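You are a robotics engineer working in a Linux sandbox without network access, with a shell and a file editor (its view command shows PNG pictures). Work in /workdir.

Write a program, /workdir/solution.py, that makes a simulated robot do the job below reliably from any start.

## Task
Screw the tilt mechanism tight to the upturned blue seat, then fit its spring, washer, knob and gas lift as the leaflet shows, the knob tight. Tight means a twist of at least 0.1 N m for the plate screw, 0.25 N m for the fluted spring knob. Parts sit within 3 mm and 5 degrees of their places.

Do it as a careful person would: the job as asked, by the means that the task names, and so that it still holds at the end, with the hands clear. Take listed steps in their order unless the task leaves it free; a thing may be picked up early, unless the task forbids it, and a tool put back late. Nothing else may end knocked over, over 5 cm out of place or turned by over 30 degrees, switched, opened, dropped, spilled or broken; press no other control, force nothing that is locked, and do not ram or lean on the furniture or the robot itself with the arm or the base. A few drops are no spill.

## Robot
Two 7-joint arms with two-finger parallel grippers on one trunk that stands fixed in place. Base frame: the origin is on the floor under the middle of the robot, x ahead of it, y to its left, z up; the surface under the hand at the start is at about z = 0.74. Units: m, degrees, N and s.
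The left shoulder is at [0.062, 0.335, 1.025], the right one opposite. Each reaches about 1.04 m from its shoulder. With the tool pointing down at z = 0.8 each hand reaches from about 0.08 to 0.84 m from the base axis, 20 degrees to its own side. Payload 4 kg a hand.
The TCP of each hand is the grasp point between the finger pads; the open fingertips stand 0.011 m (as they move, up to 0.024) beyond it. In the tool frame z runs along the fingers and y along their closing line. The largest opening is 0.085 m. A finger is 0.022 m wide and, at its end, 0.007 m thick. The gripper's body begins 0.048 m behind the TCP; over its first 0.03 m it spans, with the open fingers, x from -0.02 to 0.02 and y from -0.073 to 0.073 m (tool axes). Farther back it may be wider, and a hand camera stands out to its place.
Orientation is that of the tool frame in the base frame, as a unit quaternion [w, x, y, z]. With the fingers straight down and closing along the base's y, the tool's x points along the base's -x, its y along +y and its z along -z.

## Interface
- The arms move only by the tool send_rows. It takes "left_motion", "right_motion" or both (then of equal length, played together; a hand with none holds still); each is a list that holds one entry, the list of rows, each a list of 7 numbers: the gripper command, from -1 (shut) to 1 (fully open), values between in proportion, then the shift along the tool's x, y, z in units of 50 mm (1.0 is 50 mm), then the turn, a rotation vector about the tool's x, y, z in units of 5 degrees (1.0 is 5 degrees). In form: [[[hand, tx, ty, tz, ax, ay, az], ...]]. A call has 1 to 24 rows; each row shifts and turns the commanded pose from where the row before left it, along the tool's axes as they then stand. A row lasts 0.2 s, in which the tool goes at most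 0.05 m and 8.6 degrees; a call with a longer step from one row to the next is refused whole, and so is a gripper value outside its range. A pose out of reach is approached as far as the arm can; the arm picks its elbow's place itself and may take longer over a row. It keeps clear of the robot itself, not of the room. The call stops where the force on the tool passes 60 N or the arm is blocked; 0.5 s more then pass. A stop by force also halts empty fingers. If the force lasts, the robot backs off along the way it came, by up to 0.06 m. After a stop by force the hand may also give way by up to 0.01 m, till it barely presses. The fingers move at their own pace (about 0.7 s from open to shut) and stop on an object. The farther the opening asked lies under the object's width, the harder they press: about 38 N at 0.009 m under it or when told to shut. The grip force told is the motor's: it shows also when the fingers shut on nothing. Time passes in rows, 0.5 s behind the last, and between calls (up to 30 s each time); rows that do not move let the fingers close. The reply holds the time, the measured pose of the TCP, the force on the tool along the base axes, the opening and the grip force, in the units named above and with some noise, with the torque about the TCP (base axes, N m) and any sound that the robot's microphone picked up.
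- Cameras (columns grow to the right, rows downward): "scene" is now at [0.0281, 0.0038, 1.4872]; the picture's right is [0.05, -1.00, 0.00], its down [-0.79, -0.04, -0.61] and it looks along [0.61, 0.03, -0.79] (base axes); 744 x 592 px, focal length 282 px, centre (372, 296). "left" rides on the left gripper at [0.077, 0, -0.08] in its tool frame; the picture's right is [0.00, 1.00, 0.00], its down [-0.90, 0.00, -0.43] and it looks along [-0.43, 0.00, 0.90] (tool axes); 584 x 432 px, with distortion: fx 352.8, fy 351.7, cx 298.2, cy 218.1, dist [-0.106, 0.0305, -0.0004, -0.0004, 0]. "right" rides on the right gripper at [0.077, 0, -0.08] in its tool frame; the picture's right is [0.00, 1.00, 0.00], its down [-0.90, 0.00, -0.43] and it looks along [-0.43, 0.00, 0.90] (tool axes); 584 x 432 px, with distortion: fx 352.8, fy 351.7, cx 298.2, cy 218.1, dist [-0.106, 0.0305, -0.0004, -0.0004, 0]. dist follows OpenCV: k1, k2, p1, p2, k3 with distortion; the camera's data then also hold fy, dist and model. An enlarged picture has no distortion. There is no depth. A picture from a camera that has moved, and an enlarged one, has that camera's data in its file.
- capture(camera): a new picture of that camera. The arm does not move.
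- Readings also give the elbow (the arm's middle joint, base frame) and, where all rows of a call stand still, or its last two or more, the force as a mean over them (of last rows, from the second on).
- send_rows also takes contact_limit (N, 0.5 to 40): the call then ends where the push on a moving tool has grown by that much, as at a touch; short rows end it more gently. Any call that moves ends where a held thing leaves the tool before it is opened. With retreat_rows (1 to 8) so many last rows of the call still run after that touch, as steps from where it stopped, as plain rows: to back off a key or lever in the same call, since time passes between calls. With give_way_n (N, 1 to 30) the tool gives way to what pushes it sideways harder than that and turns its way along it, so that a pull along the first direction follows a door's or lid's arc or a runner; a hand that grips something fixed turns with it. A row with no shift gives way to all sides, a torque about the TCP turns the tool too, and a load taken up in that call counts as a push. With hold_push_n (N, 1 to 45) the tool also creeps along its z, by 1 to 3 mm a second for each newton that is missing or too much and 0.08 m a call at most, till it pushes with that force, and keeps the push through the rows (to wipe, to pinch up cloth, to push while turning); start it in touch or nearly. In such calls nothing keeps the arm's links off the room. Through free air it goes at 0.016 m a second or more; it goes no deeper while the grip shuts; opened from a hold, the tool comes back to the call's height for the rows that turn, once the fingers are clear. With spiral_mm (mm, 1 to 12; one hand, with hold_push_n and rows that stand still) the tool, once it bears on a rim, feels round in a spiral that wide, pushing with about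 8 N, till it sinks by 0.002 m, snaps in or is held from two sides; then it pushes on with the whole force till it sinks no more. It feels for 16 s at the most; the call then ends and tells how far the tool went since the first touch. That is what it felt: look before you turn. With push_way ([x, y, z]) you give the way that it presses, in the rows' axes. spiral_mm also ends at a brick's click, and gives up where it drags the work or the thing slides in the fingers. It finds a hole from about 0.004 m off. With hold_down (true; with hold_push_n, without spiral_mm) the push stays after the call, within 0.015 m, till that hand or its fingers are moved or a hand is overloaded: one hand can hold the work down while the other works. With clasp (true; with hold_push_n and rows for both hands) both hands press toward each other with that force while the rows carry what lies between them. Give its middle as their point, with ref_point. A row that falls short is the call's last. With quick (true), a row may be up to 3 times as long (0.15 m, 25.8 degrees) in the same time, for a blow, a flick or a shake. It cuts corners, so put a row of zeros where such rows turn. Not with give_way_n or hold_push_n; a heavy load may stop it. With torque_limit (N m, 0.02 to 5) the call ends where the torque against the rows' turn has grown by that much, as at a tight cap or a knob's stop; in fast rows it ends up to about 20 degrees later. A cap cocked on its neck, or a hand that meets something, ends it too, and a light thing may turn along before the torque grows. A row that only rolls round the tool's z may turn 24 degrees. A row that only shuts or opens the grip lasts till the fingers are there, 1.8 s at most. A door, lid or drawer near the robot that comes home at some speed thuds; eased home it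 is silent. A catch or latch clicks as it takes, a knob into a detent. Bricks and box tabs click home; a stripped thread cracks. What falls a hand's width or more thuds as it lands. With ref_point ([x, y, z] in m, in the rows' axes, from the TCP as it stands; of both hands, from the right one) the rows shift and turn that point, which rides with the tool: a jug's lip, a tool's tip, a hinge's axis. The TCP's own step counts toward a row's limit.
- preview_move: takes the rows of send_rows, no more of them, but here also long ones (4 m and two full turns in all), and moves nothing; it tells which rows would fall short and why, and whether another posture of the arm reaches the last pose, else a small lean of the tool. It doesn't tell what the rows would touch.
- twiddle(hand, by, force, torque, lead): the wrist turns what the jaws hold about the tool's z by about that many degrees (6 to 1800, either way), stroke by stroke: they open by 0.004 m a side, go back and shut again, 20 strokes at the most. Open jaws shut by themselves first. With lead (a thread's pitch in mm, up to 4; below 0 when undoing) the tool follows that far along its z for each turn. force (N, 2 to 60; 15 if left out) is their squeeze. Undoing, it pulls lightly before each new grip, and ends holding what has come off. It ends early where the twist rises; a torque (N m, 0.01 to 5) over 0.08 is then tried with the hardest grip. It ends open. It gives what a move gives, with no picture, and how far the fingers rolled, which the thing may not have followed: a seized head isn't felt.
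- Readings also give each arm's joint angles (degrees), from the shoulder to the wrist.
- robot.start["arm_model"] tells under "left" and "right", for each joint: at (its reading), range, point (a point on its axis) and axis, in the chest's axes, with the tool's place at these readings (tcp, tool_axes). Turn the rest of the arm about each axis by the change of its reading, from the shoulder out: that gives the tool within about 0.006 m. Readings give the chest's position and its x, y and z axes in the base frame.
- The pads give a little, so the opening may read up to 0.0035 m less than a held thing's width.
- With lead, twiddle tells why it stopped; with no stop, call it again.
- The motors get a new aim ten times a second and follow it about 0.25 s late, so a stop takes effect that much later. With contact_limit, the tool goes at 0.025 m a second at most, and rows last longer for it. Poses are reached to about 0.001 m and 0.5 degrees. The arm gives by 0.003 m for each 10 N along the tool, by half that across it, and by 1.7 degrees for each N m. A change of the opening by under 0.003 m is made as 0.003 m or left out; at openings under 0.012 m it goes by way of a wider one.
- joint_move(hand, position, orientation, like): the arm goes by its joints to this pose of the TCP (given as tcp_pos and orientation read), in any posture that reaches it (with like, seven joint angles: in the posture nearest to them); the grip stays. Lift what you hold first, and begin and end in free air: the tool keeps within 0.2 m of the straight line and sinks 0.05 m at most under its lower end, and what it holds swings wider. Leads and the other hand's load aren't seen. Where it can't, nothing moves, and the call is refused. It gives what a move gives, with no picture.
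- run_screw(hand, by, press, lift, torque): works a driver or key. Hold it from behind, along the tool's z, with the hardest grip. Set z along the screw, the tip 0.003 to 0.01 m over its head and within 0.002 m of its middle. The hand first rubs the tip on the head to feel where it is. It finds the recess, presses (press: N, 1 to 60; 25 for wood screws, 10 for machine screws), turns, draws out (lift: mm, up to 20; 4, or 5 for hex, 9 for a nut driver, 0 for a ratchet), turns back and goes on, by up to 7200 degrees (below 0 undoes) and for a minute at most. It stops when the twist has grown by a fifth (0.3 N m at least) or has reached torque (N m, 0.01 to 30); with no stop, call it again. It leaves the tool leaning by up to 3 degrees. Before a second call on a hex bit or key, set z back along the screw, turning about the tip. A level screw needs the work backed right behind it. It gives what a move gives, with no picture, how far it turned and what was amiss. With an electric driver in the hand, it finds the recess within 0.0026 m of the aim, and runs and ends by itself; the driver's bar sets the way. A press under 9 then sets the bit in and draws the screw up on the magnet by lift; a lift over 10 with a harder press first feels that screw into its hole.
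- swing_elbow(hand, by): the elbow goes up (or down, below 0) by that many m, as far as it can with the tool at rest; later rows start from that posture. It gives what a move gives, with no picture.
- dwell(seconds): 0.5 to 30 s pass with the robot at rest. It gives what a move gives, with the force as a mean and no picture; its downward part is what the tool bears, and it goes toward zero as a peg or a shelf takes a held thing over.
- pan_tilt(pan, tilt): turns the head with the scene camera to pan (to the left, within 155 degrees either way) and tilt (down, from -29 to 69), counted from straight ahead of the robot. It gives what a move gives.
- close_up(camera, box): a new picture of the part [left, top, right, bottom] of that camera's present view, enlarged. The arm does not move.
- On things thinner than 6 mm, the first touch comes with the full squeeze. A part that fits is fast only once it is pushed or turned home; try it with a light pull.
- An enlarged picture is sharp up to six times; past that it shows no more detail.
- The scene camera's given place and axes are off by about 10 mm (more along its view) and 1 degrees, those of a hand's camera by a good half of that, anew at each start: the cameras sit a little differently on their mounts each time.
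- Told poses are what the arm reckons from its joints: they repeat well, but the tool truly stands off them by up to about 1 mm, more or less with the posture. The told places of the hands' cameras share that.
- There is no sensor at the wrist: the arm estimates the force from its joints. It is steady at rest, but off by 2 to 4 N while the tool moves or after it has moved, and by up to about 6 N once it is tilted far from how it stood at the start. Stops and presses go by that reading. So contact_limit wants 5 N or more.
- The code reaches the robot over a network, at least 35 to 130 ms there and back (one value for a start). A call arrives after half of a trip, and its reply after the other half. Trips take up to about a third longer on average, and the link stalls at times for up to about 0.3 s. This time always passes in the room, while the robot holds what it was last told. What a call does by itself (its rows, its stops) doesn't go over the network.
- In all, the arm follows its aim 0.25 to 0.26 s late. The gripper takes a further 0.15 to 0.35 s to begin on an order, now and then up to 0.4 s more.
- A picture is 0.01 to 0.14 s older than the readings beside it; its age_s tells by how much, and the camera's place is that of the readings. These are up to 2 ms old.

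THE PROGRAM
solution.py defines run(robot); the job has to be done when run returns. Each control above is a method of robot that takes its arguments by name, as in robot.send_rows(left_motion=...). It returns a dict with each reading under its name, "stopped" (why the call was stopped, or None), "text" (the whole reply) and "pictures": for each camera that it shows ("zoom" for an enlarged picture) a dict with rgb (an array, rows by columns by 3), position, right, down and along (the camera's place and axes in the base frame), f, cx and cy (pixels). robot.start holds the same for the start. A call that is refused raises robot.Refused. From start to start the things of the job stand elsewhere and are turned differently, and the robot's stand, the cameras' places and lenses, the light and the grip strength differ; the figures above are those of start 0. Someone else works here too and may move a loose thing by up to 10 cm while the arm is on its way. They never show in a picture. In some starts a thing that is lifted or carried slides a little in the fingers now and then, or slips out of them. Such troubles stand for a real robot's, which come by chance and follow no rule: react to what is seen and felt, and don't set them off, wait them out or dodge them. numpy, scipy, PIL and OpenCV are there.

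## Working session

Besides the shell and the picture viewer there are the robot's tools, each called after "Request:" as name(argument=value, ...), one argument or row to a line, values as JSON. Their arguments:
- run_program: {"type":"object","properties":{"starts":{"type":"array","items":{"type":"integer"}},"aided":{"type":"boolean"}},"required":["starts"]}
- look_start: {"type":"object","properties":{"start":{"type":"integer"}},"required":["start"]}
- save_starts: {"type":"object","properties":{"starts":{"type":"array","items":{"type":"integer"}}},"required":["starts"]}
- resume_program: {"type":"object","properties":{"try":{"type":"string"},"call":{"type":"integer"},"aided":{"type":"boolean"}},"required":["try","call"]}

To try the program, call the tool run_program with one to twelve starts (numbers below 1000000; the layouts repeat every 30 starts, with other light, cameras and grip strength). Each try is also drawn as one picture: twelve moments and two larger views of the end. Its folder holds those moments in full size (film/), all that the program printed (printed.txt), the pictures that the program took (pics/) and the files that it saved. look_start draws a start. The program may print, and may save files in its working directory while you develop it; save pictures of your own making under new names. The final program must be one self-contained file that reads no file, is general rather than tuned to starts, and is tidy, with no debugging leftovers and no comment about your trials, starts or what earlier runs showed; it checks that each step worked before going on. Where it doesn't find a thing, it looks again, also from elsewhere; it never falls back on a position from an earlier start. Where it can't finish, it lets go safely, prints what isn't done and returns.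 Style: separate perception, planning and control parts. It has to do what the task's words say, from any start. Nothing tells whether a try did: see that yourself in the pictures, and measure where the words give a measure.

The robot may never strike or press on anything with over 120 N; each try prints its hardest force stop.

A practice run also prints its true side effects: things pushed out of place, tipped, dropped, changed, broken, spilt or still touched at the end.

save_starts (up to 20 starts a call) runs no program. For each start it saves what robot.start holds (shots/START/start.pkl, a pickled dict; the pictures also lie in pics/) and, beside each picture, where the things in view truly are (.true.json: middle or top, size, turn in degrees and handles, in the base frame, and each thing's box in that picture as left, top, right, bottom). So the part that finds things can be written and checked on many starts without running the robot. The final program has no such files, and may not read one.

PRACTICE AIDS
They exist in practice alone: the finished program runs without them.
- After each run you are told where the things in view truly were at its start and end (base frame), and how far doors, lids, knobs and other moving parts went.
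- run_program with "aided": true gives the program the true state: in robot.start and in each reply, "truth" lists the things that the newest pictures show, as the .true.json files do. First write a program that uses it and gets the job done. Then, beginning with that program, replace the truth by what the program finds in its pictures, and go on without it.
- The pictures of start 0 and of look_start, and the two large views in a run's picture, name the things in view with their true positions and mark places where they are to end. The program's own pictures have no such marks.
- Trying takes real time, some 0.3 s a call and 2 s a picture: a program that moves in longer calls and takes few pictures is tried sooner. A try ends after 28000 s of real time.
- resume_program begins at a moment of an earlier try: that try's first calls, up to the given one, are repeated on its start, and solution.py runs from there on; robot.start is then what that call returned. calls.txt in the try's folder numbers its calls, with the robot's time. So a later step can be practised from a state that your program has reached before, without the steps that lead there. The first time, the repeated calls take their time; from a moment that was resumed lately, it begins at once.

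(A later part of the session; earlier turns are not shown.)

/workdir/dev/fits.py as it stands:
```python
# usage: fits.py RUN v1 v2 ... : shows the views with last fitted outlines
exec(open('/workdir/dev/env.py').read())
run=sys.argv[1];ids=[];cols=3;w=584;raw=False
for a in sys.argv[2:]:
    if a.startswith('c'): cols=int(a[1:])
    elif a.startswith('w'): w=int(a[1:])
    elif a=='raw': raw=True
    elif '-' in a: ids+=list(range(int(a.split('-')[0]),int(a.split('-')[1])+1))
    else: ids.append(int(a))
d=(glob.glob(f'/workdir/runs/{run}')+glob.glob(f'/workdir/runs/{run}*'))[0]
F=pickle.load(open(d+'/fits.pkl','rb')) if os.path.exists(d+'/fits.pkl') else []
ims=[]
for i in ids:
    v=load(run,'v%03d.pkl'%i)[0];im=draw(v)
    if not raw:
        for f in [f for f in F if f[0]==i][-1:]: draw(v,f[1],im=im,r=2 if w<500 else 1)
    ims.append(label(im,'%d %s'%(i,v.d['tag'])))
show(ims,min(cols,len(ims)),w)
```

Request:
run_program(
  starts=[24,26,27,29,40,43,45,47,48,49,50,52],
  aided=true,
)

```text
start 24: the program ran to its end; ended at 1608 s after 1190 calls; force stops 0; side effects: none; picture: runs/047_start24/film.png
truly, at the start (base frame, m): blue task seat middle [0.718, 0.105, 0.767], turned -90.0 degrees; small tilt mechanism middle [0.679, 0.438, 0.798], turned -90.0 degrees; tilt spring middle [0.638, -0.16, 0.77], turned -90.0 degrees; spring washer middle [0.638, -0.28, 0.762], turned -90.0 degrees; short gas lift middle [0.824, 0.385, 0.871], turned -90.0 degrees; plate screw middle [0.617, -0.344, 0.744], turned -37.0 degrees; plate screw middle [0.553, -0.254, 0.753], turned -141.0 degrees; plate screw middle [0.538, -0.283, 0.744], turned -178.0 degrees; plate screw middle [0.726, -0.282, 0.753], turned 65.0 degrees; fluted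 spring knob middle [0.703, -0.22, 0.771], turned -90.0 degrees; knob board middle [0.648, -0.22, 0.753], turned -90.0 degrees; electric cross screwdriver middle [0.827, -0.178, 0.899], turned -90.0 degrees
truly, at the end (base frame, m): blue task seat middle [0.718, 0.105, 0.767], turned -90.0 degrees; small tilt mechanism middle [0.758, 0.105, 0.844], turned -90.0 degrees; tilt spring middle [0.717, 0.052, 0.844], turned -90.0 degrees; spring washer middle [0.718, 0.053, 0.868], turned -157.0 degrees; short gas lift middle [0.718, 0.137, 0.945], turned -122.0 degrees; plate screw middle [0.646, 0.016, 0.79], turned 46.0 degrees; plate screw middle [0.668, 0.191, 0.79], turned 136.0 degrees; plate screw middle [0.768, 0.191, 0.79], turned 14.0 degrees; fluted spring knob middle [0.718, 0.052, 0.894], turned -82.0 degrees
truly, parts that move: way bar (green end pushed in: it drives in; red: o slides from -5 (shut) to 5 (open) mm: 5 at the start, 5 to 5 on the way, 5 at the end; electric cross screwdriver shaft turns from 0 (shut) to 360 (open) degrees: -0.1 at the start, -7690.3 to -0.1 on the way, -7690.3 at the end

start 26: the program ran to its end; ended at 1436 s after 1030 calls; force stops 0; side effects: none; picture: runs/047_start26/film.png
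truly, at the start (base frame, m): blue task seat middle [0.683, -0.072, 0.767], turned -90.0 degrees; small tilt mechanism middle [0.639, 0.266, 0.798], turned -92.0 degrees; tilt spring middle [0.601, -0.329, 0.77], turned -88.0 degrees; spring washer middle [0.606, -0.449, 0.762], turned -88.0 degrees; short gas lift middle [0.782, 0.207, 0.871], turned -92.0 degrees; plate screw middle [0.501, -0.311, 0.744], turned -163.0 degrees; plate screw middle [0.66, -0.48, 0.753], turned -108.0 degrees; plate screw middle [0.54, -0.414, 0.761], turned -88.0 degrees; plate screw middle [0.51, -0.503, 0.744], turned -132.0 degrees; fluted spring knob middle [0.669, -0.387, 0.771], turned -88.0 degrees; knob board middle [0.614, -0.389, 0.753], turned -88.0 degrees; electric cross screwdriver middle [0.792, -0.354, 0.899], turned -90.0 degrees; cross screwdriver middle [0.793, -0.44, 0.841], turned -90.0 degrees; way bar (green end pushed in: it drives in; red: o middle [0.787, -0.354, 0.848], slid to 0.005 (shut -0.005, open 0.005); mechanism board middle [0.669, 0.267, 0.764], turned -92.0 degrees; electric cross screwdriver shaft middle [0.792, -0.354, 0.795], turned to -0.1 degrees (shut 0.0, open 360.0)
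truly, at the end (base frame, m): blue task seat middle [0.683, -0.072, 0.767], turned -90.0 degrees; small tilt mechanism middle [0.723, -0.073, 0.844], turned -90.0 degrees; tilt spring middle [0.684, -0.126, 0.844], turned -88.0 degrees; spring washer middle [0.683, -0.125, 0.868], turned -71.0 degrees; short gas lift middle [0.683, -0.041, 0.945], turned -122.0 degrees; plate screw middle [0.633, 0.015, 0.79], turned 90.0 degrees; plate screw middle [0.611, -0.16, 0.79], turned -151.0 degrees; plate screw middle [0.733, 0.015, 0.79], turned 66.0 degrees; fluted spring knob middle [0.683, -0.126, 0.894], turned -102.0 degrees
truly, parts that move: way bar (green end pushed in: it drives in; red: o slides from -5 (shut) to 5 (open) mm: 5 at the start, 5 to 5 on the way, 5 at the end; electric cross screwdriver shaft turns from 0 (shut) to 360 (open) degrees: -0.1 at the start, -7657.4 to -0.1 on the way, -7657.4 at the end

start 27: the program ran to its end; ended at 3641 s after 3296 calls; force stops 0; side effects: none; picture: runs/047_start27/film.png
truly, at the start (base frame, m): blue task seat middle [0.648, -0.037, 0.767], turned -90.0 degrees; small tilt mechanism middle [0.608, 0.296, 0.798], turned -90.0 degrees; tilt spring middle [0.568, -0.301, 0.77], turned -90.0 degrees; spring washer middle [0.568, -0.421, 0.762], turned -90.0 degrees; short gas lift middle [0.753, 0.243, 0.871], turned -90.0 degrees; plate screw middle [0.482, -0.477, 0.744], turned -90.0 degrees; plate screw middle [0.537, -0.467, 0.749], turned -125.0 degrees; plate screw middle [0.503, -0.383, 0.761], turned -90.0 degrees; plate screw middle [0.479, -0.257, 0.749], turned 93.0 degrees; fluted spring knob middle [0.633, -0.361, 0.771], turned -90.0 degrees; knob board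 middle [0.578, -0.361, 0.753], turned -90.0 degrees; electric cross screwdriver middle [0.756, -0.319, 0.899], turned -90.0 degrees; cross screwdriver middle [0.757, -0.405, 0.841], turned -90.0 degrees; way bar (green end pushed in: it drives in; red: o middle [0.752, -0.319, 0.848], slid to 0.005 (shut -0.005, open 0.005); electric cross screwdriver shaft middle [0.757, -0.319, 0.795], turned to -0.1 degrees (shut 0.0, open 360.0)
truly, at the end (base frame, m): blue task seat middle [0.648, -0.037, 0.767], turned -90.0 degrees; small tilt mechanism middle [0.688, -0.038, 0.844], turned -90.0 degrees; tilt spring middle [0.648, -0.09, 0.844], turned -90.0 degrees; spring washer middle [0.647, -0.09, 0.868], turned -121.0 degrees; short gas lift middle [0.753, 0.243, 0.871], turned -90.0 degrees; plate screw middle [0.698, 0.05, 0.79], turned 68.0 degrees; fluted spring knob middle [0.689, -0.41, 0.774], turned -126.0 degrees; knob board middle [0.577, -0.361, 0.753], turned -90.0 degrees; cross screwdriver middle [0.758, -0.405, 0.841], turned -90.0 degrees; tool block middle [0.758, -0.361, 0.775], turned -90.0 degrees; electric cross screwdriver middle [0.761, -0.318, 0.899], turned -88.0 degrees
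truly, parts that move: way bar (green end pushed in: it drives in; red: o slides from -5 (shut) to 5 (open) mm: 5 at the start, 5 to 5 on the way, 5 at the end; electric cross screwdriver shaft turns from 0 (shut) to 360 (open) degrees: -0.1 at the start, -7712 to -0.1 on the way, -7712 at the end
Mishap: the left arm fell short by 2 mm.
Mishap: the screw was missed.
Mishap: the screw is not where it was.
Mishap: the right arm was stopped: stopped in row 5 (right hand): the held thing left the tool; the commanded pose is now the measured one.
Mishap: the knob is not where it was.
Mishap: no knob was found.
Mishap: no knob was found.
Mishap: no knob was found.
Gave up: no knob was found. Not done: fitting the knob; tightening the knob; fitting the gas lift.

start 29: the program ran to its end; ended at 1574 s after 1173 calls; force stops 0; side effects: none; picture: runs/047_start29/film.png
truly, at the start (base frame, m): blue task seat middle [0.648, 0.105, 0.767], turned -90.0 degrees; small tilt mechanism middle [0.608, 0.438, 0.798], turned -90.0 degrees; tilt spring middle [0.565, -0.154, 0.77], turned -88.0 degrees; spring washer middle [0.569, -0.273, 0.762], turned -88.0 degrees; short gas lift middle [0.753, 0.385, 0.871], turned -90.0 degrees; plate screw middle [0.472, -0.282, 0.749], turned -159.0 degrees; plate screw middle [0.472, -0.173, 0.75], turned -156.0 degrees; plate screw middle [0.631, -0.296, 0.753], turned -49.0 degrees; plate screw middle [0.456, -0.228, 0.744], turned 12.0 degrees; fluted spring knob middle [0.632, -0.212, 0.771], turned -88.0 degrees; knob board middle [0.577, -0.213, 0.753], turned -88.0 degrees; electric cross screwdriver middle [0.756, -0.178, 0.899], turned -90.0 degrees; cross screwdriver middle [0.757, -0.264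, 0.841], turned -90.0 degrees; way bar (green end pushed in: it drives in; red: o middle [0.752, -0.178, 0.848], slid to 0.005 (shut -0.005, open 0.005)
truly, at the end (base frame, m): blue task seat middle [0.648, 0.105, 0.767], turned -90.0 degrees; small tilt mechanism middle [0.688, 0.104, 0.844], turned -90.0 degrees; tilt spring middle [0.648, 0.051, 0.844], turned -89.0 degrees; spring washer middle [0.647, 0.052, 0.868], turned -179.0 degrees; short gas lift middle [0.648, 0.137, 0.945], turned -45.0 degrees; plate screw middle [0.598, 0.192, 0.79], turned 83.0 degrees; plate screw middle [0.698, 0.192, 0.79], turned 129.0 degrees; plate screw middle [0.576, 0.017, 0.79], turned 174.0 degrees; fluted spring knob middle [0.647, 0.052, 0.894], turned -41.0 degrees
truly, parts that move: way bar (green end pushed in: it drives in; red: o slides from -5 (shut) to 5 (open) mm: 5 at the start, 5 to 5 on the way, 5 at the end; electric cross screwdriver shaft turns from 0 (shut) to 360 (open) degrees: -0.1 at the start, -7718.9 to -0.1 on the way, -7718.9 at the end

start 40: the program ran to its end; ended at 1810 s after 1336 calls; force stops 0; side effects: none; picture: runs/047_start40/film.png
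truly, at the start (base frame, m): blue task seat middle [0.648, 0.105, 0.767], turned -90.0 degrees; small tilt mechanism middle [0.608, 0.442, 0.798], turned -91.0 degrees; tilt spring middle [0.568, -0.16, 0.77], turned -90.0 degrees; spring washer middle [0.568, -0.28, 0.762], turned -90.0 degrees; short gas lift middle [0.752, 0.385, 0.871], turned -91.0 degrees; plate screw middle [0.473, -0.157, 0.749], turned 155.0 degrees; plate screw middle [0.524, -0.251, 0.753], turned 169.0 degrees; plate screw middle [0.671, -0.308, 0.753], turned -24.0 degrees; plate screw middle [0.617, -0.325, 0.749], turned -86.0 degrees; fluted spring knob middle [0.633, -0.22, 0.771], turned -90.0 degrees; electric cross screwdriver middle [0.759, -0.18, 0.899], turned -89.0 degrees; knob board middle [0.578, -0.22, 0.753], turned -90.0 degrees
truly, at the end (base frame, m): blue task seat middle [0.648, 0.105, 0.767], turned -90.0 degrees; small tilt mechanism middle [0.686, 0.104, 0.844], turned -90.0 degrees; tilt spring middle [0.646, 0.051, 0.844], turned -90.0 degrees; spring washer middle [0.645, 0.052, 0.868], turned -81.0 degrees; short gas lift middle [0.646, 0.136, 0.945], turned -45.0 degrees; plate screw middle [0.698, 0.191, 0.79], turned 143.0 degrees; plate screw middle [0.598, 0.192, 0.79], turned 112.0 degrees; plate screw middle [0.72, 0.016, 0.79], turned -20.0 degrees; plate screw middle [0.576, 0.017, 0.79], turned 139.0 degrees; fluted spring knob middle [0.646, 0.051, 0.894], turned -39.0 degrees
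truly, parts that move: way bar (green end pushed in: it drives in; red: o slides from -5 (shut) to 5 (open) mm: 5 at the start, 5 to 5 on the way, 5 at the end; electric cross screwdriver shaft turns from 0 (shut) to 360 (open) degrees: -0.1 at the start, -7740.2 to -0.1 on the way, -7740.2 at the end
Mishap: the left arm fell short by 7 mm.

start 43: the program ran to its end; ended at 13896 s after 11114 calls; force stops 0; side effects: seat screw1 on the floor; picture: runs/047_start43/film.png
truly, at the start (base frame, m): blue task seat middle [0.648, 0.105, 0.767], turned -90.0 degrees; small tilt mechanism middle [0.621, 0.444, 0.798], turned -87.0 degrees; tilt spring middle [0.472, -0.321, 0.765], turned 142.0 degrees; spring washer middle [0.571, -0.275, 0.762], turned -88.0 degrees; short gas lift middle [0.769, 0.399, 0.871], turned -87.0 degrees; plate screw middle [0.48, -0.195, 0.753], turned -146.0 degrees; plate screw middle [0.473, -0.173, 0.749], turned -165.0 degrees; plate screw middle [0.531, -0.242, 0.753], turned -129.0 degrees; plate screw middle [0.527, -0.18, 0.753], turned 75.0 degrees; fluted spring knob middle [0.634, -0.213, 0.771], turned -88.0 degrees; knob board middle [0.579, -0.215, 0.753], turned -88.0 degrees; electric cross screwdriver middle [0.753, -0.182, 0.899], turned -88.0 degrees; way bar (green end pushed in: it drives in; red: o middle [0.749, -0.182, 0.848], slid to 0.005 (shut -0.005, open 0.005); cross screwdriver middle [0.757, -0.267, 0.841], turned -88.0 degrees; electric cross screwdriver shaft middle [0.754, -0.181, 0.795], turned to -0.1 degrees (shut 0.0, open 360.0); tool block middle [0.756, -0.224, 0.775], turned -88.0 degrees
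truly, at the end (base frame, m): blue task seat middle [0.648, 0.105, 0.767], turned -90.0 degrees; small tilt mechanism middle [0.686, 0.104, 0.844], turned -90.0 degrees; tilt spring middle [0.471, -0.319, 0.765], turned 149.0 degrees; spring washer middle [0.568, -0.271, 0.762], turned -90.0 degrees; short gas lift middle [0.769, 0.399, 0.871], turned -87.0 degrees; plate screw middle [0.72, 0.016, 0.795], turned 155.0 degrees; plate screw middle [0.065, -0.561, 0.004], turned -117.0 degrees; plate screw middle [0.576, 0.016, 0.795], turned 163.0 degrees; fluted spring knob middle [0.632, -0.21, 0.771], turned -90.0 degrees; seat leaflet middle [0.953, 0.105, 0.873], turned -90.0 degrees; mechanism board middle [0.651, 0.447, 0.764], turned -87.0 degrees; electric cross screwdriver middle [0.753, -0.182, 0.899], turned -88.0 degrees; way bar (green end pushed in: it drives in; red: o middle [0.749, -0.182, 0.848], slid to 0.005 (shut -0.005, open 0.005); electric cross screwdriver shaft middle [0.754, -0.181, 0.795], turned to -0.1 degrees (shut 0.0, open 360.0); tool block middle [0.756, -0.224, 0.775], turned -88.0 degrees
truly, parts that move: way bar (green end pushed in: it drives in; red: o slides from -5 (shut) to 5 (open) mm: 5 at the start, 5 to 5 on the way, 5 at the end; electric cross screwdriver shaft turns from 0 (shut) to 360 (open) degrees: -0.1 at the start, -0.1 to -0.1 on the way, -0.1 at the end
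Mishap: the left arm was stopped: stopped in row 14 (left hand): the held thing left the tool; the commanded pose is now the measured one.
Mishap: the left arm fell short by 4 mm.
Mishap: the screw was missed.
Mishap: the right arm was stopped: stopped (right hand): the held thing left the tool; the commanded pose is now the measured one.
Mishap: no screw was found.
Mishap: no screw was found.
Mishap: no screw was found.
Mishap: no screw was found.
Mishap: no way was found to take the screw.

start 45: the program ran to its end; ended at 1464 s after 1079 calls; force stops 0; side effects: none; picture: runs/047_start45/film.png
truly, at the start (base frame, m): blue task seat middle [0.648, 0.175, 0.767], turned -90.0 degrees; small tilt mechanism middle [0.614, 0.514, 0.798], turned -89.0 degrees; tilt spring middle [0.568, -0.089, 0.77], turned -90.0 degrees; spring washer middle [0.568, -0.209, 0.762], turned -90.0 degrees; plate screw middle [0.641, -0.223, 0.753], turned 176.0 degrees; plate screw middle [0.469, -0.228, 0.744], turned 156.0 degrees; plate screw middle [0.503, -0.171, 0.761], turned -90.0 degrees; plate screw middle [0.474, -0.191, 0.749], turned -118.0 degrees; fluted spring knob middle [0.633, -0.149, 0.771], turned -90.0 degrees; electric cross screwdriver middle [0.756, -0.107, 0.899], turned -90.0 degrees; knob board middle [0.578, -0.149, 0.753], turned -90.0 degrees; cross screwdriver middle [0.757, -0.193, 0.841], turned -90.0 degrees; way bar (green end pushed in: it drives in; red: o middle [0.752, -0.107, 0.848], slid to 0.005 (shut -0.005, open 0.005)
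truly, at the end (base frame, m): blue task seat middle [0.648, 0.175, 0.767], turned -90.0 degrees; small tilt mechanism middle [0.688, 0.175, 0.844], turned -90.0 degrees; tilt spring middle [0.648, 0.122, 0.844], turned -90.0 degrees; spring washer middle [0.647, 0.121, 0.868], turned -90.0 degrees; short gas lift middle [0.648, 0.207, 0.945], turned -44.0 degrees; plate screw middle [0.698, 0.262, 0.79], turned 40.0 degrees; plate screw middle [0.72, 0.087, 0.79], turned -111.0 degrees; plate screw middle [0.576, 0.087, 0.79], turned -167.0 degrees; plate screw middle [0.598, 0.262, 0.79], turned 178.0 degrees; fluted spring knob middle [0.647, 0.122, 0.894], turned -107.0 degrees
truly, parts that move: way bar (green end pushed in: it drives in; red: o slides from -5 (shut) to 5 (open) mm: 5 at the start, 5 to 5 on the way, 5 at the end; electric cross screwdriver shaft turns from 0 (shut) to 360 (open) degrees: -0.1 at the start, -7826.6 to -0.1 on the way, -7826.6 at the end

start 47: the program ran to its end; ended at 2007 s after 1437 calls; force stops 0; side effects: none; picture: runs/047_start47/film.png
truly, at the start (base frame, m): blue task seat middle [0.648, -0.037, 0.767], turned -90.0 degrees; small tilt mechanism middle [0.608, 0.296, 0.798], turned -90.0 degrees; tilt spring middle [0.568, -0.301, 0.77], turned -90.0 degrees; spring washer middle [0.568, -0.421, 0.762], turned -90.0 degrees; short gas lift middle [0.753, 0.243, 0.871], turned -90.0 degrees; plate screw middle [0.479, -0.47, 0.744], turned -80.0 degrees; plate screw middle [0.525, -0.445, 0.753], turned 32.0 degrees; plate screw middle [0.606, -0.469, 0.749], turned -113.0 degrees; plate screw middle [0.536, -0.371, 0.753], turned -106.0 degrees; fluted spring knob middle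 [0.633, -0.361, 0.771], turned -90.0 degrees; knob board middle [0.578, -0.361, 0.753], turned -90.0 degrees; electric cross screwdriver middle [0.755, -0.325, 0.899], turned -89.0 degrees; way bar (green end pushed in: it drives in; red: o middle [0.75, -0.325, 0.848], slid to 0.005 (shut -0.005, open 0.005); cross screwdriver middle [0.757, -0.411, 0.841], turned -89.0 degrees; electric cross screwdriver shaft middle [0.755, -0.324, 0.795], turned to -0.1 degrees (shut 0.0, open 360.0); tool block middle [0.756, -0.367, 0.775], turned -89.0 degrees
truly, at the end (base frame, m): blue task seat middle [0.648, -0.048, 0.767], turned -91.0 degrees; small tilt mechanism middle [0.689, -0.05, 0.844], turned -91.0 degrees; tilt spring middle [0.648, -0.103, 0.844], turned -91.0 degrees; spring washer middle [0.648, -0.102, 0.868], turned -91.0 degrees; short gas lift middle [0.65, -0.018, 0.945], turned -120.0 degrees; plate screw middle [0.599, 0.04, 0.79], turned -30.0 degrees; plate screw middle [0.699, 0.038, 0.79], turned 35.0 degrees; plate screw middle [0.575, -0.135, 0.79], turned 152.0 degrees; fluted spring knob middle [0.648, -0.103, 0.894], turned -89.0 degrees; knob board middle [0.578, -0.361, 0.753], turned -90.0 degrees
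truly, parts that move: way bar (green end pushed in: it drives in; red: o slides from -5 (shut) to 5 (open) mm: 5 at the start, 5 to 5 on the way, 5 at the end; electric cross screwdriver shaft turns from 0 (shut) to 360 (open) degrees: -0.1 at the start, -7719.1 to -0.1 on the way, -7719.1 at the end
Mishap: the screw does not stand in its hole.

start 48: the program ran to its end; ended at 503 s after 421 calls; force stops 0; side effects: none; picture: runs/047_start48/film.png
truly, at the start (base frame, m): blue task seat middle [0.648, 0.034, 0.767], turned -90.0 degrees; small tilt mechanism middle [0.608, 0.367, 0.798], turned -90.0 degrees; tilt spring middle [0.568, -0.231, 0.77], turned -90.0 degrees; spring washer middle [0.568, -0.351, 0.762], turned -90.0 degrees; short gas lift middle [0.753, 0.314, 0.871], turned -90.0 degrees; plate screw middle [0.457, -0.317, 0.744], turned -104.0 degrees; plate screw middle [0.526, -0.322, 0.753], turned -168.0 degrees; plate screw middle [0.617, -0.371, 0.753], turned -102.0 degrees; plate screw middle [0.547, -0.301, 0.753], turned -118.0 degrees; fluted spring knob middle [0.633, -0.291, 0.771], turned -90.0 degrees; electric cross screwdriver middle [0.764, -0.241, 0.899], turned -95.0 degrees; knob board middle [0.578, -0.291, 0.753], turned -90.0 degrees; way bar (green end pushed in: it drives in; red: o middle [0.76, -0.241, 0.848], slid to 0.005 (shut -0.005, open 0.005); cross screwdriver middle [0.758, -0.327, 0.841], turned -95.0 degrees; electric cross screwdriver shaft middle [0.765, -0.241, 0.795], turned to -0.1 degrees (shut 0.0, open 360.0); tool block middle [0.762, -0.283, 0.775], turned -95.0 degrees
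truly, at the end (base frame, m): blue task seat middle [0.647, 0.035, 0.767], turned -90.0 degrees; small tilt mechanism middle [0.716, -0.028, 0.844], turned -117.0 degrees; tilt spring middle [0.568, -0.231, 0.77], turned -90.0 degrees; spring washer middle [0.568, -0.351, 0.762], turned -90.0 degrees; short gas lift middle [0.753, 0.314, 0.871], turned -90.0 degrees; plate screw middle [0.576, -0.054, 0.795], turned -179.0 degrees; plate screw middle [0.526, -0.322, 0.753], turned -168.0 degrees; plate screw middle [0.617, -0.371, 0.753], turned -102.0 degrees; plate screw middle [0.547, -0.301, 0.753], turned -118.0 degrees; fluted spring knob middle [0.633, -0.291, 0.771], turned -90.0 degrees; knob board middle [0.578, -0.291, 0.753], turned -90.0 degrees; electric cross screwdriver middle [0.764, -0.241, 0.899], turned -95.0 degrees; tool block middle [0.762, -0.283, 0.775], turned -95.0 degrees; cross screwdriver middle [0.758, -0.327, 0.841], turned -95.0 degrees; seat leaflet middle [0.953, 0.035, 0.873], turned -90.0 degrees; mechanism board middle [0.638, 0.369, 0.764], turned -90.0 degrees
truly, parts that move: way bar (green end pushed in: it drives in; red: o slides from -5 (shut) to 5 (open) mm: 5 at the start, 5 to 5 on the way, 5 at the end; electric cross screwdriver shaft turns from 0 (shut) to 360 (open) degrees: -0.1 at the start, -0.1 to -0.1 on the way, -0.1 at the end
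Mishap: the mechanism has slid.
Mishap: the left arm finds no way.
Mishap: the left arm finds no way.
Mishap: the left arm finds no way.
Mishap: the left arm finds no way.
Mishap: the left arm finds no way.
Mishap: the left arm finds no way.
Mishap: the left arm finds no way.
Gave up: the left arm finds no way. Not done: screwing the mechanism tight; fitting the spring; fitting the washer; fitting the knob; tightening the knob; fitting the gas lift.

start 49: the program ran to its end; ended at 3208 s after 2490 calls; force stops 0; side effects: none; picture: runs/047_start49/film.png
truly, at the start (base frame, m): blue task seat middle [0.683, -0.072, 0.767], turned -90.0 degrees; small tilt mechanism middle [0.638, 0.269, 0.798], turned -92.0 degrees; tilt spring middle [0.603, -0.337, 0.77], turned -90.0 degrees; spring washer middle [0.603, -0.457, 0.762], turned -90.0 degrees; short gas lift middle [0.781, 0.212, 0.871], turned -92.0 degrees; plate screw middle [0.49, -0.398, 0.744], turned -13.0 degrees; plate screw middle [0.562, -0.426, 0.753], turned -172.0 degrees; plate screw middle [0.508, -0.478, 0.749], turned 157.0 degrees; plate screw middle [0.664, -0.476, 0.753], turned -2.0 degrees; fluted spring knob middle [0.668, -0.397, 0.771], turned -90.0 degrees; mechanism board middle [0.668, 0.271, 0.764], turned -92.0 degrees; electric cross screwdriver middle [0.792, -0.354, 0.899], turned -90.0 degrees; knob board middle [0.613, -0.397, 0.753], turned -90.0 degrees
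truly, at the end (base frame, m): blue task seat middle [0.685, -0.071, 0.767], turned -91.0 degrees; small tilt mechanism middle [0.726, -0.072, 0.844], turned -90.0 degrees; tilt spring middle [0.686, -0.124, 0.844], turned -90.0 degrees; spring washer middle [0.685, -0.125, 0.868], turned -90.0 degrees; short gas lift middle [0.685, -0.04, 0.945], turned -104.0 degrees; plate screw middle [0.612, -0.158, 0.79], turned -42.0 degrees; plate screw middle [0.636, 0.016, 0.79], turned 81.0 degrees; plate screw middle [0.736, 0.015, 0.79], turned 106.0 degrees; fluted spring knob middle [0.685, -0.125, 0.894], turned -101.0 degrees
truly, parts that move: way bar (green end pushed in: it drives in; red: o slides from -5 (shut) to 5 (open) mm: 5 at the start, 5 to 5 on the way, 5 at the end; electric cross screwdriver shaft turns from 0 (shut) to 360 (open) degrees: -0.1 at the start, -7744.9 to -0.1 on the way, -7744.9 at the end
Mishap: the mechanism's holes do not meet the seat's.
Mishap: the mechanism has slid.
Mishap: the left arm fell short by 2 mm.
Mishap: the screw does not stand in its hole.
Mishap: the right arm was stopped: stopped in row 8 (right hand): the held thing left the tool; the commanded pose is now the measured one.
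Mishap: the gas lift has slid in the fingers.

start 50: the program ran to its end; ended at 3476 s after 2644 calls; force stops 0; side effects: none; picture: runs/047_start50/film.png
truly, at the start (base frame, m): blue task seat middle [0.648, -0.037, 0.767], turned -90.0 degrees; small tilt mechanism middle [0.608, 0.296, 0.798], turned -90.0 degrees; tilt spring middle [0.568, -0.301, 0.77], turned -90.0 degrees; spring washer middle [0.568, -0.421, 0.762], turned -90.0 degrees; short gas lift middle [0.753, 0.243, 0.871], turned -90.0 degrees; plate screw middle [0.525, -0.32, 0.753], turned 107.0 degrees; plate screw middle [0.602, -0.474, 0.752], turned -99.0 degrees; plate screw middle [0.645, -0.451, 0.753], turned -47.0 degrees; plate screw middle [0.514, -0.474, 0.752], turned -4.0 degrees; fluted spring knob middle [0.633, -0.361, 0.771], turned -90.0 degrees; knob board middle [0.578, -0.361, 0.753], turned -90.0 degrees; electric cross screwdriver middle [0.754, -0.33, 0.899], turned -88.0 degrees; mechanism board middle [0.638, 0.298, 0.764], turned -90.0 degrees; cross screwdriver middle [0.758, -0.416, 0.841], turned -88.0 degrees; way bar (green end pushed in: it drives in; red: o middle [0.75, -0.33, 0.848], slid to 0.005 (shut -0.005, open 0.005)
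truly, at the end (base frame, m): blue task seat middle [0.648, -0.037, 0.767], turned -90.0 degrees; small tilt mechanism middle [0.688, -0.038, 0.844], turned -90.0 degrees; tilt spring middle [0.648, -0.09, 0.844], turned -90.0 degrees; short gas lift middle [0.803, 0.136, 0.765], turned 43.0 degrees; plate screw middle [0.72, -0.125, 0.79], turned 152.0 degrees; plate screw middle [0.576, -0.125, 0.79], turned 135.0 degrees; plate screw middle [0.698, 0.05, 0.79], turned -3.0 degrees; fluted spring knob middle [0.648, -0.091, 0.894], turned -104.0 degrees; knob board middle [0.578, -0.361, 0.753], turned -90.0 degrees
truly, parts that move: way bar (green end pushed in: it drives in; red: o slides from -5 (shut) to 5 (open) mm: 5 at the start, 5 to 5 on the way, 5 at the end; electric cross screwdriver shaft turns from 0 (shut) to 360 (open) degrees: -0.1 at the start, -7770.1 to -0.1 on the way, -7770.1 at the end
Mishap: the right arm fell short by 52 mm.
Mishap: the gas lift does not go in.
Mishap: the gas lift does not go in.
Mishap: the gas lift does not go in.
Mishap: the gas lift does not go in.
Mishap: the gas lift does not go in.
Gave up: the gas lift does not go in. Not done: fitting the gas lift.
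While drawing back: the gas lift does not go back into its holder.

start 52: the program ran to its end; ended at 1573 s after 1104 calls; force stops 0; side effects: none; picture: runs/047_start52/film.png
truly, at the start (base frame, m): blue task seat middle [0.648, 0.034, 0.767], turned -90.0 degrees; small tilt mechanism middle [0.608, 0.367, 0.798], turned -90.0 degrees; tilt spring middle [0.568, -0.231, 0.77], turned -90.0 degrees; spring washer middle [0.568, -0.351, 0.762], turned -90.0 degrees; short gas lift middle [0.753, 0.314, 0.871], turned -90.0 degrees; plate screw middle [0.503, -0.225, 0.761], turned -90.0 degrees; plate screw middle [0.542, -0.3, 0.753], turned 132.0 degrees; plate screw middle [0.647, -0.405, 0.744], turned 25.0 degrees; plate screw middle [0.503, -0.357, 0.761], turned -90.0 degrees; fluted spring knob middle [0.633, -0.291, 0.771], turned -90.0 degrees; knob board middle [0.578, -0.291, 0.753], turned -90.0 degrees; electric cross screwdriver middle [0.756, -0.248, 0.899], turned -90.0 degrees; way bar (green end pushed in: it drives in; red: o middle [0.752, -0.248, 0.848], slid to 0.005 (shut -0.005, open 0.005); cross screwdriver middle [0.757, -0.334, 0.841], turned -90.0 degrees
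truly, at the end (base frame, m): blue task seat middle [0.648, 0.034, 0.767], turned -90.0 degrees; small tilt mechanism middle [0.688, 0.033, 0.844], turned -90.0 degrees; tilt spring middle [0.648, -0.02, 0.844], turned -90.0 degrees; spring washer middle [0.647, -0.02, 0.868], turned -89.0 degrees; short gas lift middle [0.648, 0.065, 0.945], turned -135.0 degrees; plate screw middle [0.699, 0.12, 0.79], turned -162.0 degrees; plate screw middle [0.72, -0.055, 0.79], turned 143.0 degrees; plate screw middle [0.599, 0.12, 0.79], turned -68.0 degrees; plate screw middle [0.576, -0.054, 0.79], turned -166.0 degrees; fluted spring knob middle [0.647, -0.02, 0.894], turned -114.0 degrees
truly, parts that move: way bar (green end pushed in: it drives in; red: o slides from -5 (shut) to 5 (open) mm: 5 at the start, 5 to 5 on the way, 5 at the end; electric cross screwdriver shaft turns from 0 (shut) to 360 (open) degrees: -0.1 at the start, -7634.4 to -0.1 on the way, -7634.4 at the end
```

```bash
cd /workdir; cut -c1-200 runs/047_start48/out.txt | sed -n '30,200p' | grep -v "refused" | head -90
```

```text
187 round washer v31-33 [567.2 -350.3 762.4] from [1.9 3.0 -1.1] q 0.84 err [-0.8 0.7 0.4] tilt 1/0
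196 round screw v34-36 [525.6 -321.8 753.2] from [1.5 -1.5 0.3] q 0.44 err [-0.4 0.2 0.2] tilt 81/81
205 round screw v37-39 [616.8 -370.3 752.6] from [0.3 -1.0 0.9] q 0.44 err [-0.2 0.7 -0.4] tilt 81/81
209   joint_move right [-48  31 -75  81  39  66 -23]
217 round screw v40-42 [546.7 -300.9 752.7] from [4.4 1.6 0.8] q 0.42 err [-0.3 0.1 -0.3] tilt 81/81
225 round screw v43-45 [510.4 -272.6 757.8] from [-7.3 3.3 4.9] q 0.00 err [-36.6 28.4 4.8] tilt 78/81
225 round screw v43-45 [508.2 -269.2 757.0] from [2.3 -3.4 0.8] q 0.00 err [-38.8 31.8 4.0] tilt 76/81
234 round screw v46-48 [569.9 -380.1 746.2] from [-6.9 8.8 7.3] q 0.00 err [-47.1 -9.1 -6.8] tilt 92/81
234 round screw v46-48 [578.8 -380.7 742.2] from [-8.9 0.7 4.0] q 0.00 err [-38.2 -9.7 -10.8] tilt 102/81
242 round screw v49-51 [574.9 -215.0 758.0] from [0.1 5.7 -4.5] q 0.00 err [27.9 86.0 5.0] tilt 18/81
252 round screw v52-54 [541.8 -332.3 750.1] from [12.2 -9.0 3.4] q 0.00 err [15.8 -10.3 -2.9] tilt 120/81
252 round screw v52-54 [533.4 -328.2 750.0] from [8.5 -4.1 0.1] q 0.00 err [7.4 -6.2 -3.0] tilt 52/81
256   joint_move right [-36  19 -33  88 -16  42  43]
264 round screw v55-57 [557.2 -362.6 764.7] from [-6.1 0.3 -11.2] q 0.00 err [31.2 -40.6 11.7] tilt 111/81
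264 round screw v55-57 [564.3 -359.4 762.5] from [-7.1 -3.3 2.2] q 0.00 err [38.3 -37.4 9.5] tilt 115/81
267   joint_move right [-28  23 -56  82  37  68 -47]
275 round screw v58-60 [560.1 -218.3 751.3] from [-6.1 9.0 2.2] q 0.00 err [13.1 82.7 -1.7] tilt 3/81
275 round screw v58-60 [569.2 -225.0 753.7] from [-9.1 6.7 -2.4] q 0.00 err [22.2 76.0 0.7] tilt 122/81
279   joint_move right [-48  22 -52  82   7  62  25]
287 round screw v61-63 [510.2 -359.6 757.9] from [7.9 -5.7 -4.4] q 0.00 err [-15.8 -37.6 4.9] tilt 77/81
287 round screw v61-63 [509.4 -354.3 752.0] from [0.8 -5.3 5.9] q 0.00 err [-16.6 -32.3 -1.0] tilt 76/81
303 round screw v68-70 [456.7 -317.3 744.6] from [5.3 -3.0 0.4] q 0.49 err [-0.3 -0.3 0.6] tilt 81/81
303 ## Done: finding the small parts. t=373
303 plan left screw [456.7 -317.3 744.6] final cost 2.9 -51 30 w [11.0]
308   joint_move left [ 36  21 -32  94  60  28 -62]
311  near pick v71-71 [0.0 0.3 0.0] q 0.51
317  took screw op [10.4] off [-0.7 0.0 -0.1] F [0.7 0.7 0.8]
323   joint_move left [ 16  18 -29  84  39  75  98]
329  near find_hole v72-73 [1.0 0.4 -0.0] q 0.65
330  held screw v74-74 foot [0.4 -0.2 0.2] turn 0.8 q 0.57 err [-0.9 0.1 0.7] tilt 1/1
337   lower to [787.2] foot [575.8 -53.5 788.1] F [ 0.3  0.3 -0.2]
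337   insert True taps 1  -9.2 foot-mouth [-0.3 0.4 -10.1]
346  near find_hole v75-76 [0.3 -5.8 0.0] q 0.22
346  near screw_height v75-76 [-0.3 1.0 -0.2] q 0.81
346 screw 3 [-12.2] askew [1.1]
352  flat v77-78 [-4.6 -2.0 0.0] -3.06 q 0.31
358 level tilt mechanism v79-80 [669.8 -39.6 795.0] -4.6 q 0.30 err [-6.3 -14.8 -0.1] tilt 0/0
358 ## Mishap: the mechanism has slid. t=449
364 level tilt mechanism v81-82 [679.4 -8.9 794.7] -26.9 q 0.75 err [-0.9 1.0 -0.4] tilt 0/0
371 level tilt mechanism v83-84 [679.2 -8.8 794.7] -26.9 q 0.75 err [-1.1 1.1 -0.4] tilt 0/0
377  flat v85-86 [0.9 -0.8 0.0] 0.10 q 0.71
377 measure tilt mechanism v86 [680.1 -9.6 794.7] -26.79 err [-0.2 0.4 -0.4] tilt 0/0
377  weave None
377 ## Mishap: the left arm finds no way. t=464
384  flat v87-88 [-0.0 -0.2 0.0] -0.10 q 0.75
384 measure tilt mechanism v88 [680.0 -9.8 794.7] -26.89 err [-0.3 0.1 -0.4] tilt 0/0
384  weave None
384 ## Mishap: the left arm finds no way. t=470
391  flat v89-90 [0.0 -0.1 0.0] 0.13 q 0.74
391 measure tilt mechanism v90 [680.1 -9.9 794.7] -26.76 err [-0.2 0.1 -0.4] tilt 0/0
391  weave None
391 ## Mishap: the left arm finds no way. t=476
399  flat v91-92 [-0.2 0.1 0.0] -0.12 q 0.73
399 measure tilt mechanism v92 [679.9 -9.9 794.7] -26.89 err [-0.4 0.0 -0.4] tilt 0/0
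399  weave None
399 ## Mishap: the left arm finds no way. t=483
406  flat v93-94 [0.2 0.1 0.0] 0.04 q 0.74
406 measure tilt mechanism v94 [680.1 -9.8 794.7] -26.85 err [-0.2 0.1 -0.4] tilt 0/0
406  weave None
406 ## Mishap: the left arm finds no way. t=489
414  flat v95-96 [-0.4 0.1 0.0] -0.12 q 0.69
414 measure tilt mechanism v96 [679.7 -9.7 794.7] -26.97 err [-0.6 0.1 -0.4] tilt 0/0
414  weave None
414 ## Mishap: the left arm finds no way. t=496
421  flat v97-98 [0.5 0.3 0.0] 0.18 q 0.74
421 measure tilt mechanism v98 [680.2 -9.4 794.7] -26.79 err [-0.1 0.6 -0.4] tilt 0/0
421  weave None
421 ## Mishap: the left arm finds no way. t=502
421 ## Gave up: the left arm finds no way. Not done: screwing the mechanism tight; fitting the spring; fitting the washer; fitting the knob; tightening the knob; fitting the gas lift. t=502
```

```bash
cd /workdir && grep -E "^3(2[3-9]|3[0-9]|4[0-6]) " runs/047_start48/trace.txt | cut -c1-190; python3 dev/fits.py 047_start48 72-76 81 c3 w500
```

```text
323 414.9 joint_move l 0  [527.9 153.8 1110.1] F [0.3, 1.2, -0.5] T [-0.19, 0.3, -0.06] op [10.4] 
325 418.1 send_rows l 12  [549.6 -45.8 867.5] F [0.1, 0.8, 0.1] T [-0.22, 0.26, -0.06] op [10.4] 
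326 419.2 send_rows l 2  [550.6 -45.1 849.5] F [-1.1, -0.6, -1.5] T [-0.05, 0.11, -0.02] op [10.4] 
328 420.6 send_rows l 3  [570.1 -80.3 848.4] F [-0.8, 1.2, -0.8] T [-0.25, 0.08, -0.07] op [10.4] 
333 422.7 send_rows l 2  [561.3 -62.8 847.6] F [0.1, 0.5, -0.5] T [-0.23, 0.28, -0.05] op [10.4] 
334 423.7 send_rows l 2  [562.4 -61.9 837.2] F [-0.7, 1.3, 0.3] T [-0.21, 0.11, -0.05] op [10.4] 
335 424.8 send_rows l 2  [561.4 -62.2 837.6] F [-0.6, 0.9, 0.8] T [-0.16, 0.2, -0.05] op [10.4] 
336 428.2 send_rows l 14 {'contact_limit': 5.0} [561.3 -62.0 825.9] F [-1.3, 0.2, 0.0] T [-0.07, -0.08, -0.03] op [10.4] 
337 429.2 send_rows l 2 {'contact_limit': 5.0} [561.3 -61.9 825.0] F [0.3, 0.3, -0.2] T [-0.12, 0.17, 0.09] op [10.4] 
338 430.5 send_rows l 1  [561.2 -61.8 824.9] F [-0.9, 0.8, -0.2] T [-0.23, 0.02, -0.06] op [21.2] 
339 431.9 send_rows l 4  [561.2 -61.8 859.7] F [0.5, -0.3, -0.8] T [-0.12, 0.18, -0.02] op [21.2] 
340 433.6 send_rows l 1  [561.1 -61.9 859.7] F [0.5, -0.3, -0.8] T [-0.11, 0.18, -0.02] op [85.3] 
343 438.5 send_rows l 19  [525.2 -67.7 851.5] F [-0.8, -1.1, -0.7] T [-0.01, -0.05, 0.07] op [85.3] 
345 440.1 send_rows l 4  [567.5 -10.5 851.6] F [-0.3, -0.6, -1.1] T [-0.17, 0.02, 0.01] op [85.3] 
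```

View /workdir/pics/s.png

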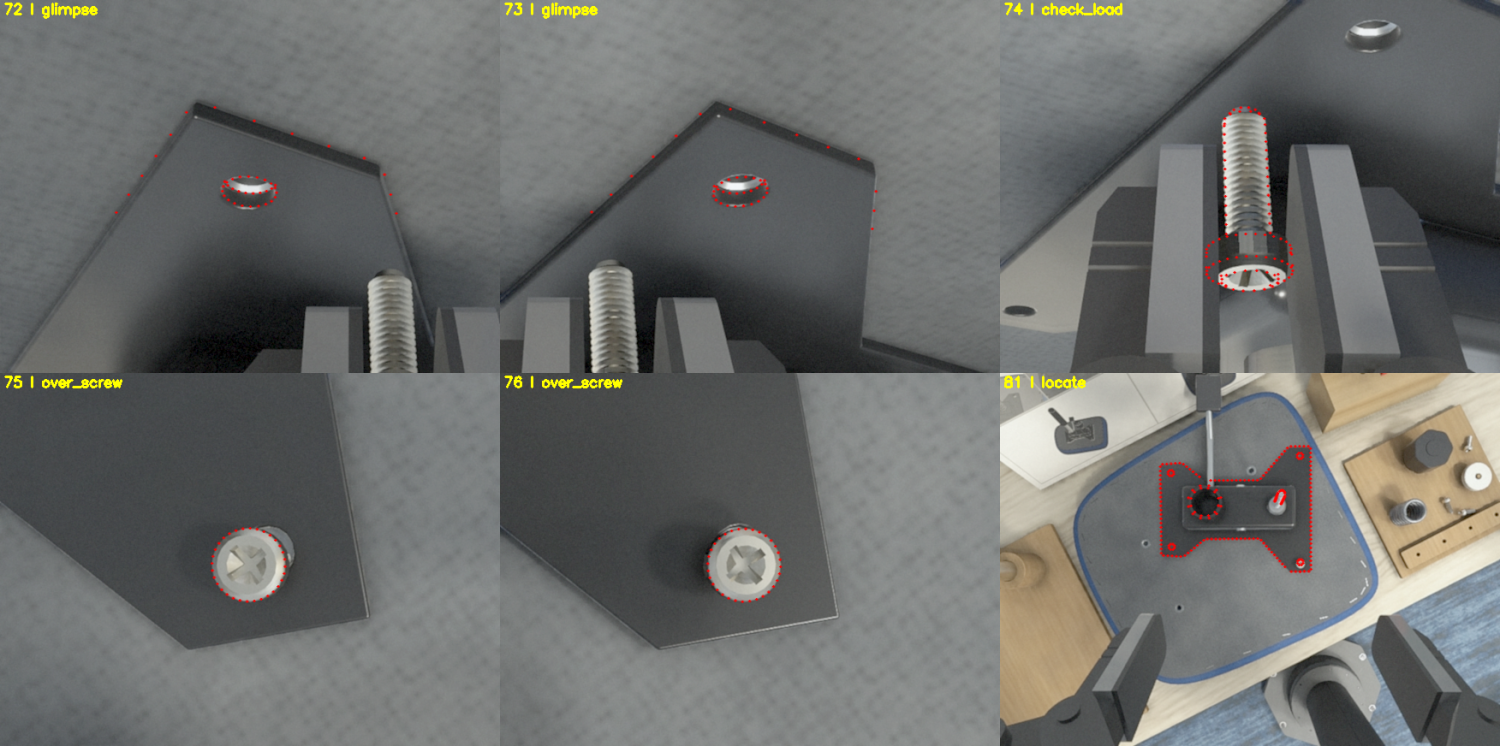

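```bash
cd /workdir && f=runs/047_start50/out.txt; grep -n "##" $f | cut -c1-140; awk '/Done: tightening/{p=1} p' $f | grep -v refused | cut -c1-210 | head -60
```

```text
9:63 ## Done: finding the parts. t=80
62:529 ## Done: putting the mechanism on the seat. t=678
83:633 ## Done: finding the small parts. t=796
143:907 ## Mishap: the right arm fell short by 52 mm. t=1163
216:1125 ## Done: screwing the mechanism tight. t=1429
227:1167 ## Done: fitting the spring. t=1491
238:1211 ## Done: fitting the washer. t=1552
253:1269 ## Done: fitting the knob. t=1632
259:1379 ## Done: tightening the knob. t=1884
285:1631 ## Mishap: the gas lift does not go in. t=2211
305:1870 ## Mishap: the gas lift does not go in. t=2506
325:2110 ## Mishap: the gas lift does not go in. t=2800
345:2333 ## Mishap: the gas lift does not go in. t=3074
365:2551 ## Mishap: the gas lift does not go in. t=3348
366:2552 ## Gave up: the gas lift does not go in. Not done: fitting the gas lift. t=3349
370:2636 ## While drawing back: the gas lift does not go back into its holder. t=3462
1379 ## Done: tightening the knob. t=1884
1384   joint_move left [-40  30 -67  87  47  45 150]
1390 level gas lift v169-170 [753.1 243.3 749.0] 0.0 q 0.75 err [0.1 0.3 0.5] tilt 0/0
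1394   joint_move left [  26   18   32   92  -56   52 -104]
1398  near take_standing v171-171 [-2.2 2.4 -1.2] q 0.80
1405  took gas lift op [49.3] off [0.3 -0.0 -0.2] F [-2.2  0.3  0.4]
1407  held gas lift v172-172 foot [6.3 -4.3 -0.8] turn 3.2 q 0.64 err [0.6 -0.2 -1.3] tilt 3/0
1407  slid gas lift v172-172 foot [2.2 -0.7 -3.4] turn 1.0 q 0.68
1414  near find_socket v173-174 [0.6 -0.5 -0.2] q 0.63
1415  held gas lift v175-175 foot [0.5 -1.4 0.2] turn 0.6 q 0.60 err [0.4 -1.0 -0.6] tilt 4/0
1415  slid gas lift v175-175 foot [-0.2 5.2 -2.5] turn 4.0 q 0.64
1423   insert False taps 1  -1.2 foot-mouth [-0.5 -1.1 11.7]
1431  near find_socket v176-177 [0.6 -0.2 0.1] q 0.62
1432  held gas lift v178-178 foot [-0.2 -0.4 0.0] turn 0.2 q 0.58 err [0.5 -1.6 -1.2] tilt 4/0
1432  slid gas lift v178-178 foot [0.1 -2.2 -1.6] turn 0.8 q 0.61
1466   insert False taps 7  -1.6 -1.4 -1.4 -1.3 -1.1 -1.3 -1.6 foot-mouth [1.2 -1.4 12.2]
1479  flat v179-180 [0.7 -0.5 0.0] -0.07 q 0.85
1488  near find_socket v181-182 [-0.2 0.3 0.2] q 0.65
1489  held gas lift v183-183 foot [0.1 0.0 0.0] turn 0.0 q 0.58 err [0.3 -2.2 -1.0] tilt 4/0
1489  slid gas lift v183-183 foot [0.2 -2.0 -1.6] turn 0.9 q 0.61
1520   insert False taps 7  -1.6 -1.4 -1.5 -1.3 -1.5 -1.3 -1.4 foot-mouth [0.3 -1.3 11.2]
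1532  flat v184-185 [-0.1 -0.1 0.0] 0.06 q 0.82
1542  near find_socket v186-187 [0.2 0.5 0.2] q 0.62
1543  held gas lift v188-188 foot [0.1 0.2 0.0] turn 0.1 q 0.62 err [0.8 -1.6 -0.3] tilt 4/1
1543  slid gas lift v188-188 foot [0.2 3.8 -2.2] turn 3.4 q 0.60
1631   insert False taps 19  -1.5 -1.4 -1.3 -1.1 -1.4 -1.5 -1.6 -1.1 -1.3 -1.3 -1.3 -1.6 -1.2 -1.5 -1.2 -1.3 -1.9 -1.5 -1.5 foot-mouth [2.8 -1.2 12.0]
1631 ## Mishap: the gas lift does not go in. t=2211
1644  flat v189-190 [-0.0 0.2 0.0] -0.04 q 0.85
1654  near find_socket v191-192 [-0.0 0.3 0.1] q 0.64
1655  held gas lift v193-193 foot [-0.0 0.7 -0.0] turn 0.3 q 0.63 err [0.5 -1.3 -0.5] tilt 3/1
1655  slid gas lift v193-193 foot [0.2 5.2 -2.4] turn 3.9 q 0.62
1665   insert False taps 1  -1.3 foot-mouth [0.1 0.4 11.6]
1673  near find_socket v194-195 [0.1 0.1 0.1] q 0.64
1674  held gas lift v196-196 foot [-0.1 0.4 -0.1] turn 0.2 q 0.59 err [1.2 -1.6 -1.1] tilt 3/1
1674  slid gas lift v196-196 foot [-0.3 3.4 -2.3] turn 3.2 q 0.63
1710   insert False taps 7  -1.3 -1.2 -1.2 -1.4 -1.3 -1.3 -1.4 foot-mouth [0.1 -1.4 11.0]
1723  flat v197-198 [-0.1 -0.1 0.0] -0.03 q 0.84
1732  near find_socket v199-200 [-0.0 0.1 -0.1] q 0.65
1733  held gas lift v201-201 foot [-0.2 0.8 -0.0] turn 0.3 q 0.61 err [0.5 -1.5 -0.7] tilt 3/1
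1733  slid gas lift v201-201 foot [1.3 -13.0 0.5] turn 3.9 q 0.53
1765   insert False taps 7  -1.2 -1.3 -1.2 -1.1 -1.0 -1.0 -1.3 foot-mouth [0.8 -0.7 10.8]
1778  flat v202-203 [0.0 0.1 0.0] 0.03 q 0.87
1789  near find_socket v204-205 [0.1 0.3 0.2] q 0.64
1790  held gas lift v206-206 foot [-0.1 1.1 0.0] turn 0.5 q 0.62 err [0.7 -1.6 -1.0] tilt 2/2
1790  slid gas lift v206-206 foot [1.3 -12.5 0.7] turn 3.9 q 0.60
1870   insert False taps 19  -1.3 -1.3 -1.3 -1.2 -1.4 -1.6 -1.6 -1.5 -1.2 -1.3 -1.4 -1.2 -1.2 -1.1 -1.3 -1.2 -1.5 -1.5 -1.3 foot-mouth [2.5 -1.4 11.2]
1870 ## Mishap: the gas lift does not go in. t=2506
1884  flat v207-208 [0.0 0.1 0.0] 0.01 q 0.87
1893  near find_socket v209-210 [-0.0 -0.1 -0.3] q 0.62
1894  held gas lift v211-211 foot [-0.0 0.0 0.0] turn 0.0 q 0.64 err [-0.1 -1.2 -0.7] tilt 3/2
1894  slid gas lift v211-211 foot [0.8 -12.7 0.7] turn 3.9 q 0.61
1904   insert False taps 1  -0.8 foot-mouth [0.1 0.7 11.1]
1912  near find_socket v212-213 [-0.0 0.3 0.2] q 0.65
1913  held gas lift v214-214 foot [-0.1 0.5 -0.1] turn 0.2 q 0.61 err [1.0 -0.8 -0.8] tilt 2/2
1913  slid gas lift v214-214 foot [-0.0 3.3 -2.1] turn 3.2 q 0.59
1947   insert False taps 7  -1.5 -1.4 -1.2 -1.2 -1.1 -1.4 -1.5 foot-mouth [1.1 -1.2 11.2]
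1960  flat v215-216 [0.2 -0.0 0.0] 0.09 q 0.88
1971  near find_socket v217-218 [-0.1 0.2 0.0] q 0.67
1972  held gas lift v219-219 foot [-0.0 0.1 0.1] turn 0.1 q 0.60 err [0.6 -0.7 -0.4] tilt 2/2
1972  slid gas lift v219-219 foot [0.2 -1.6 -1.5] turn 1.1 q 0.60
```

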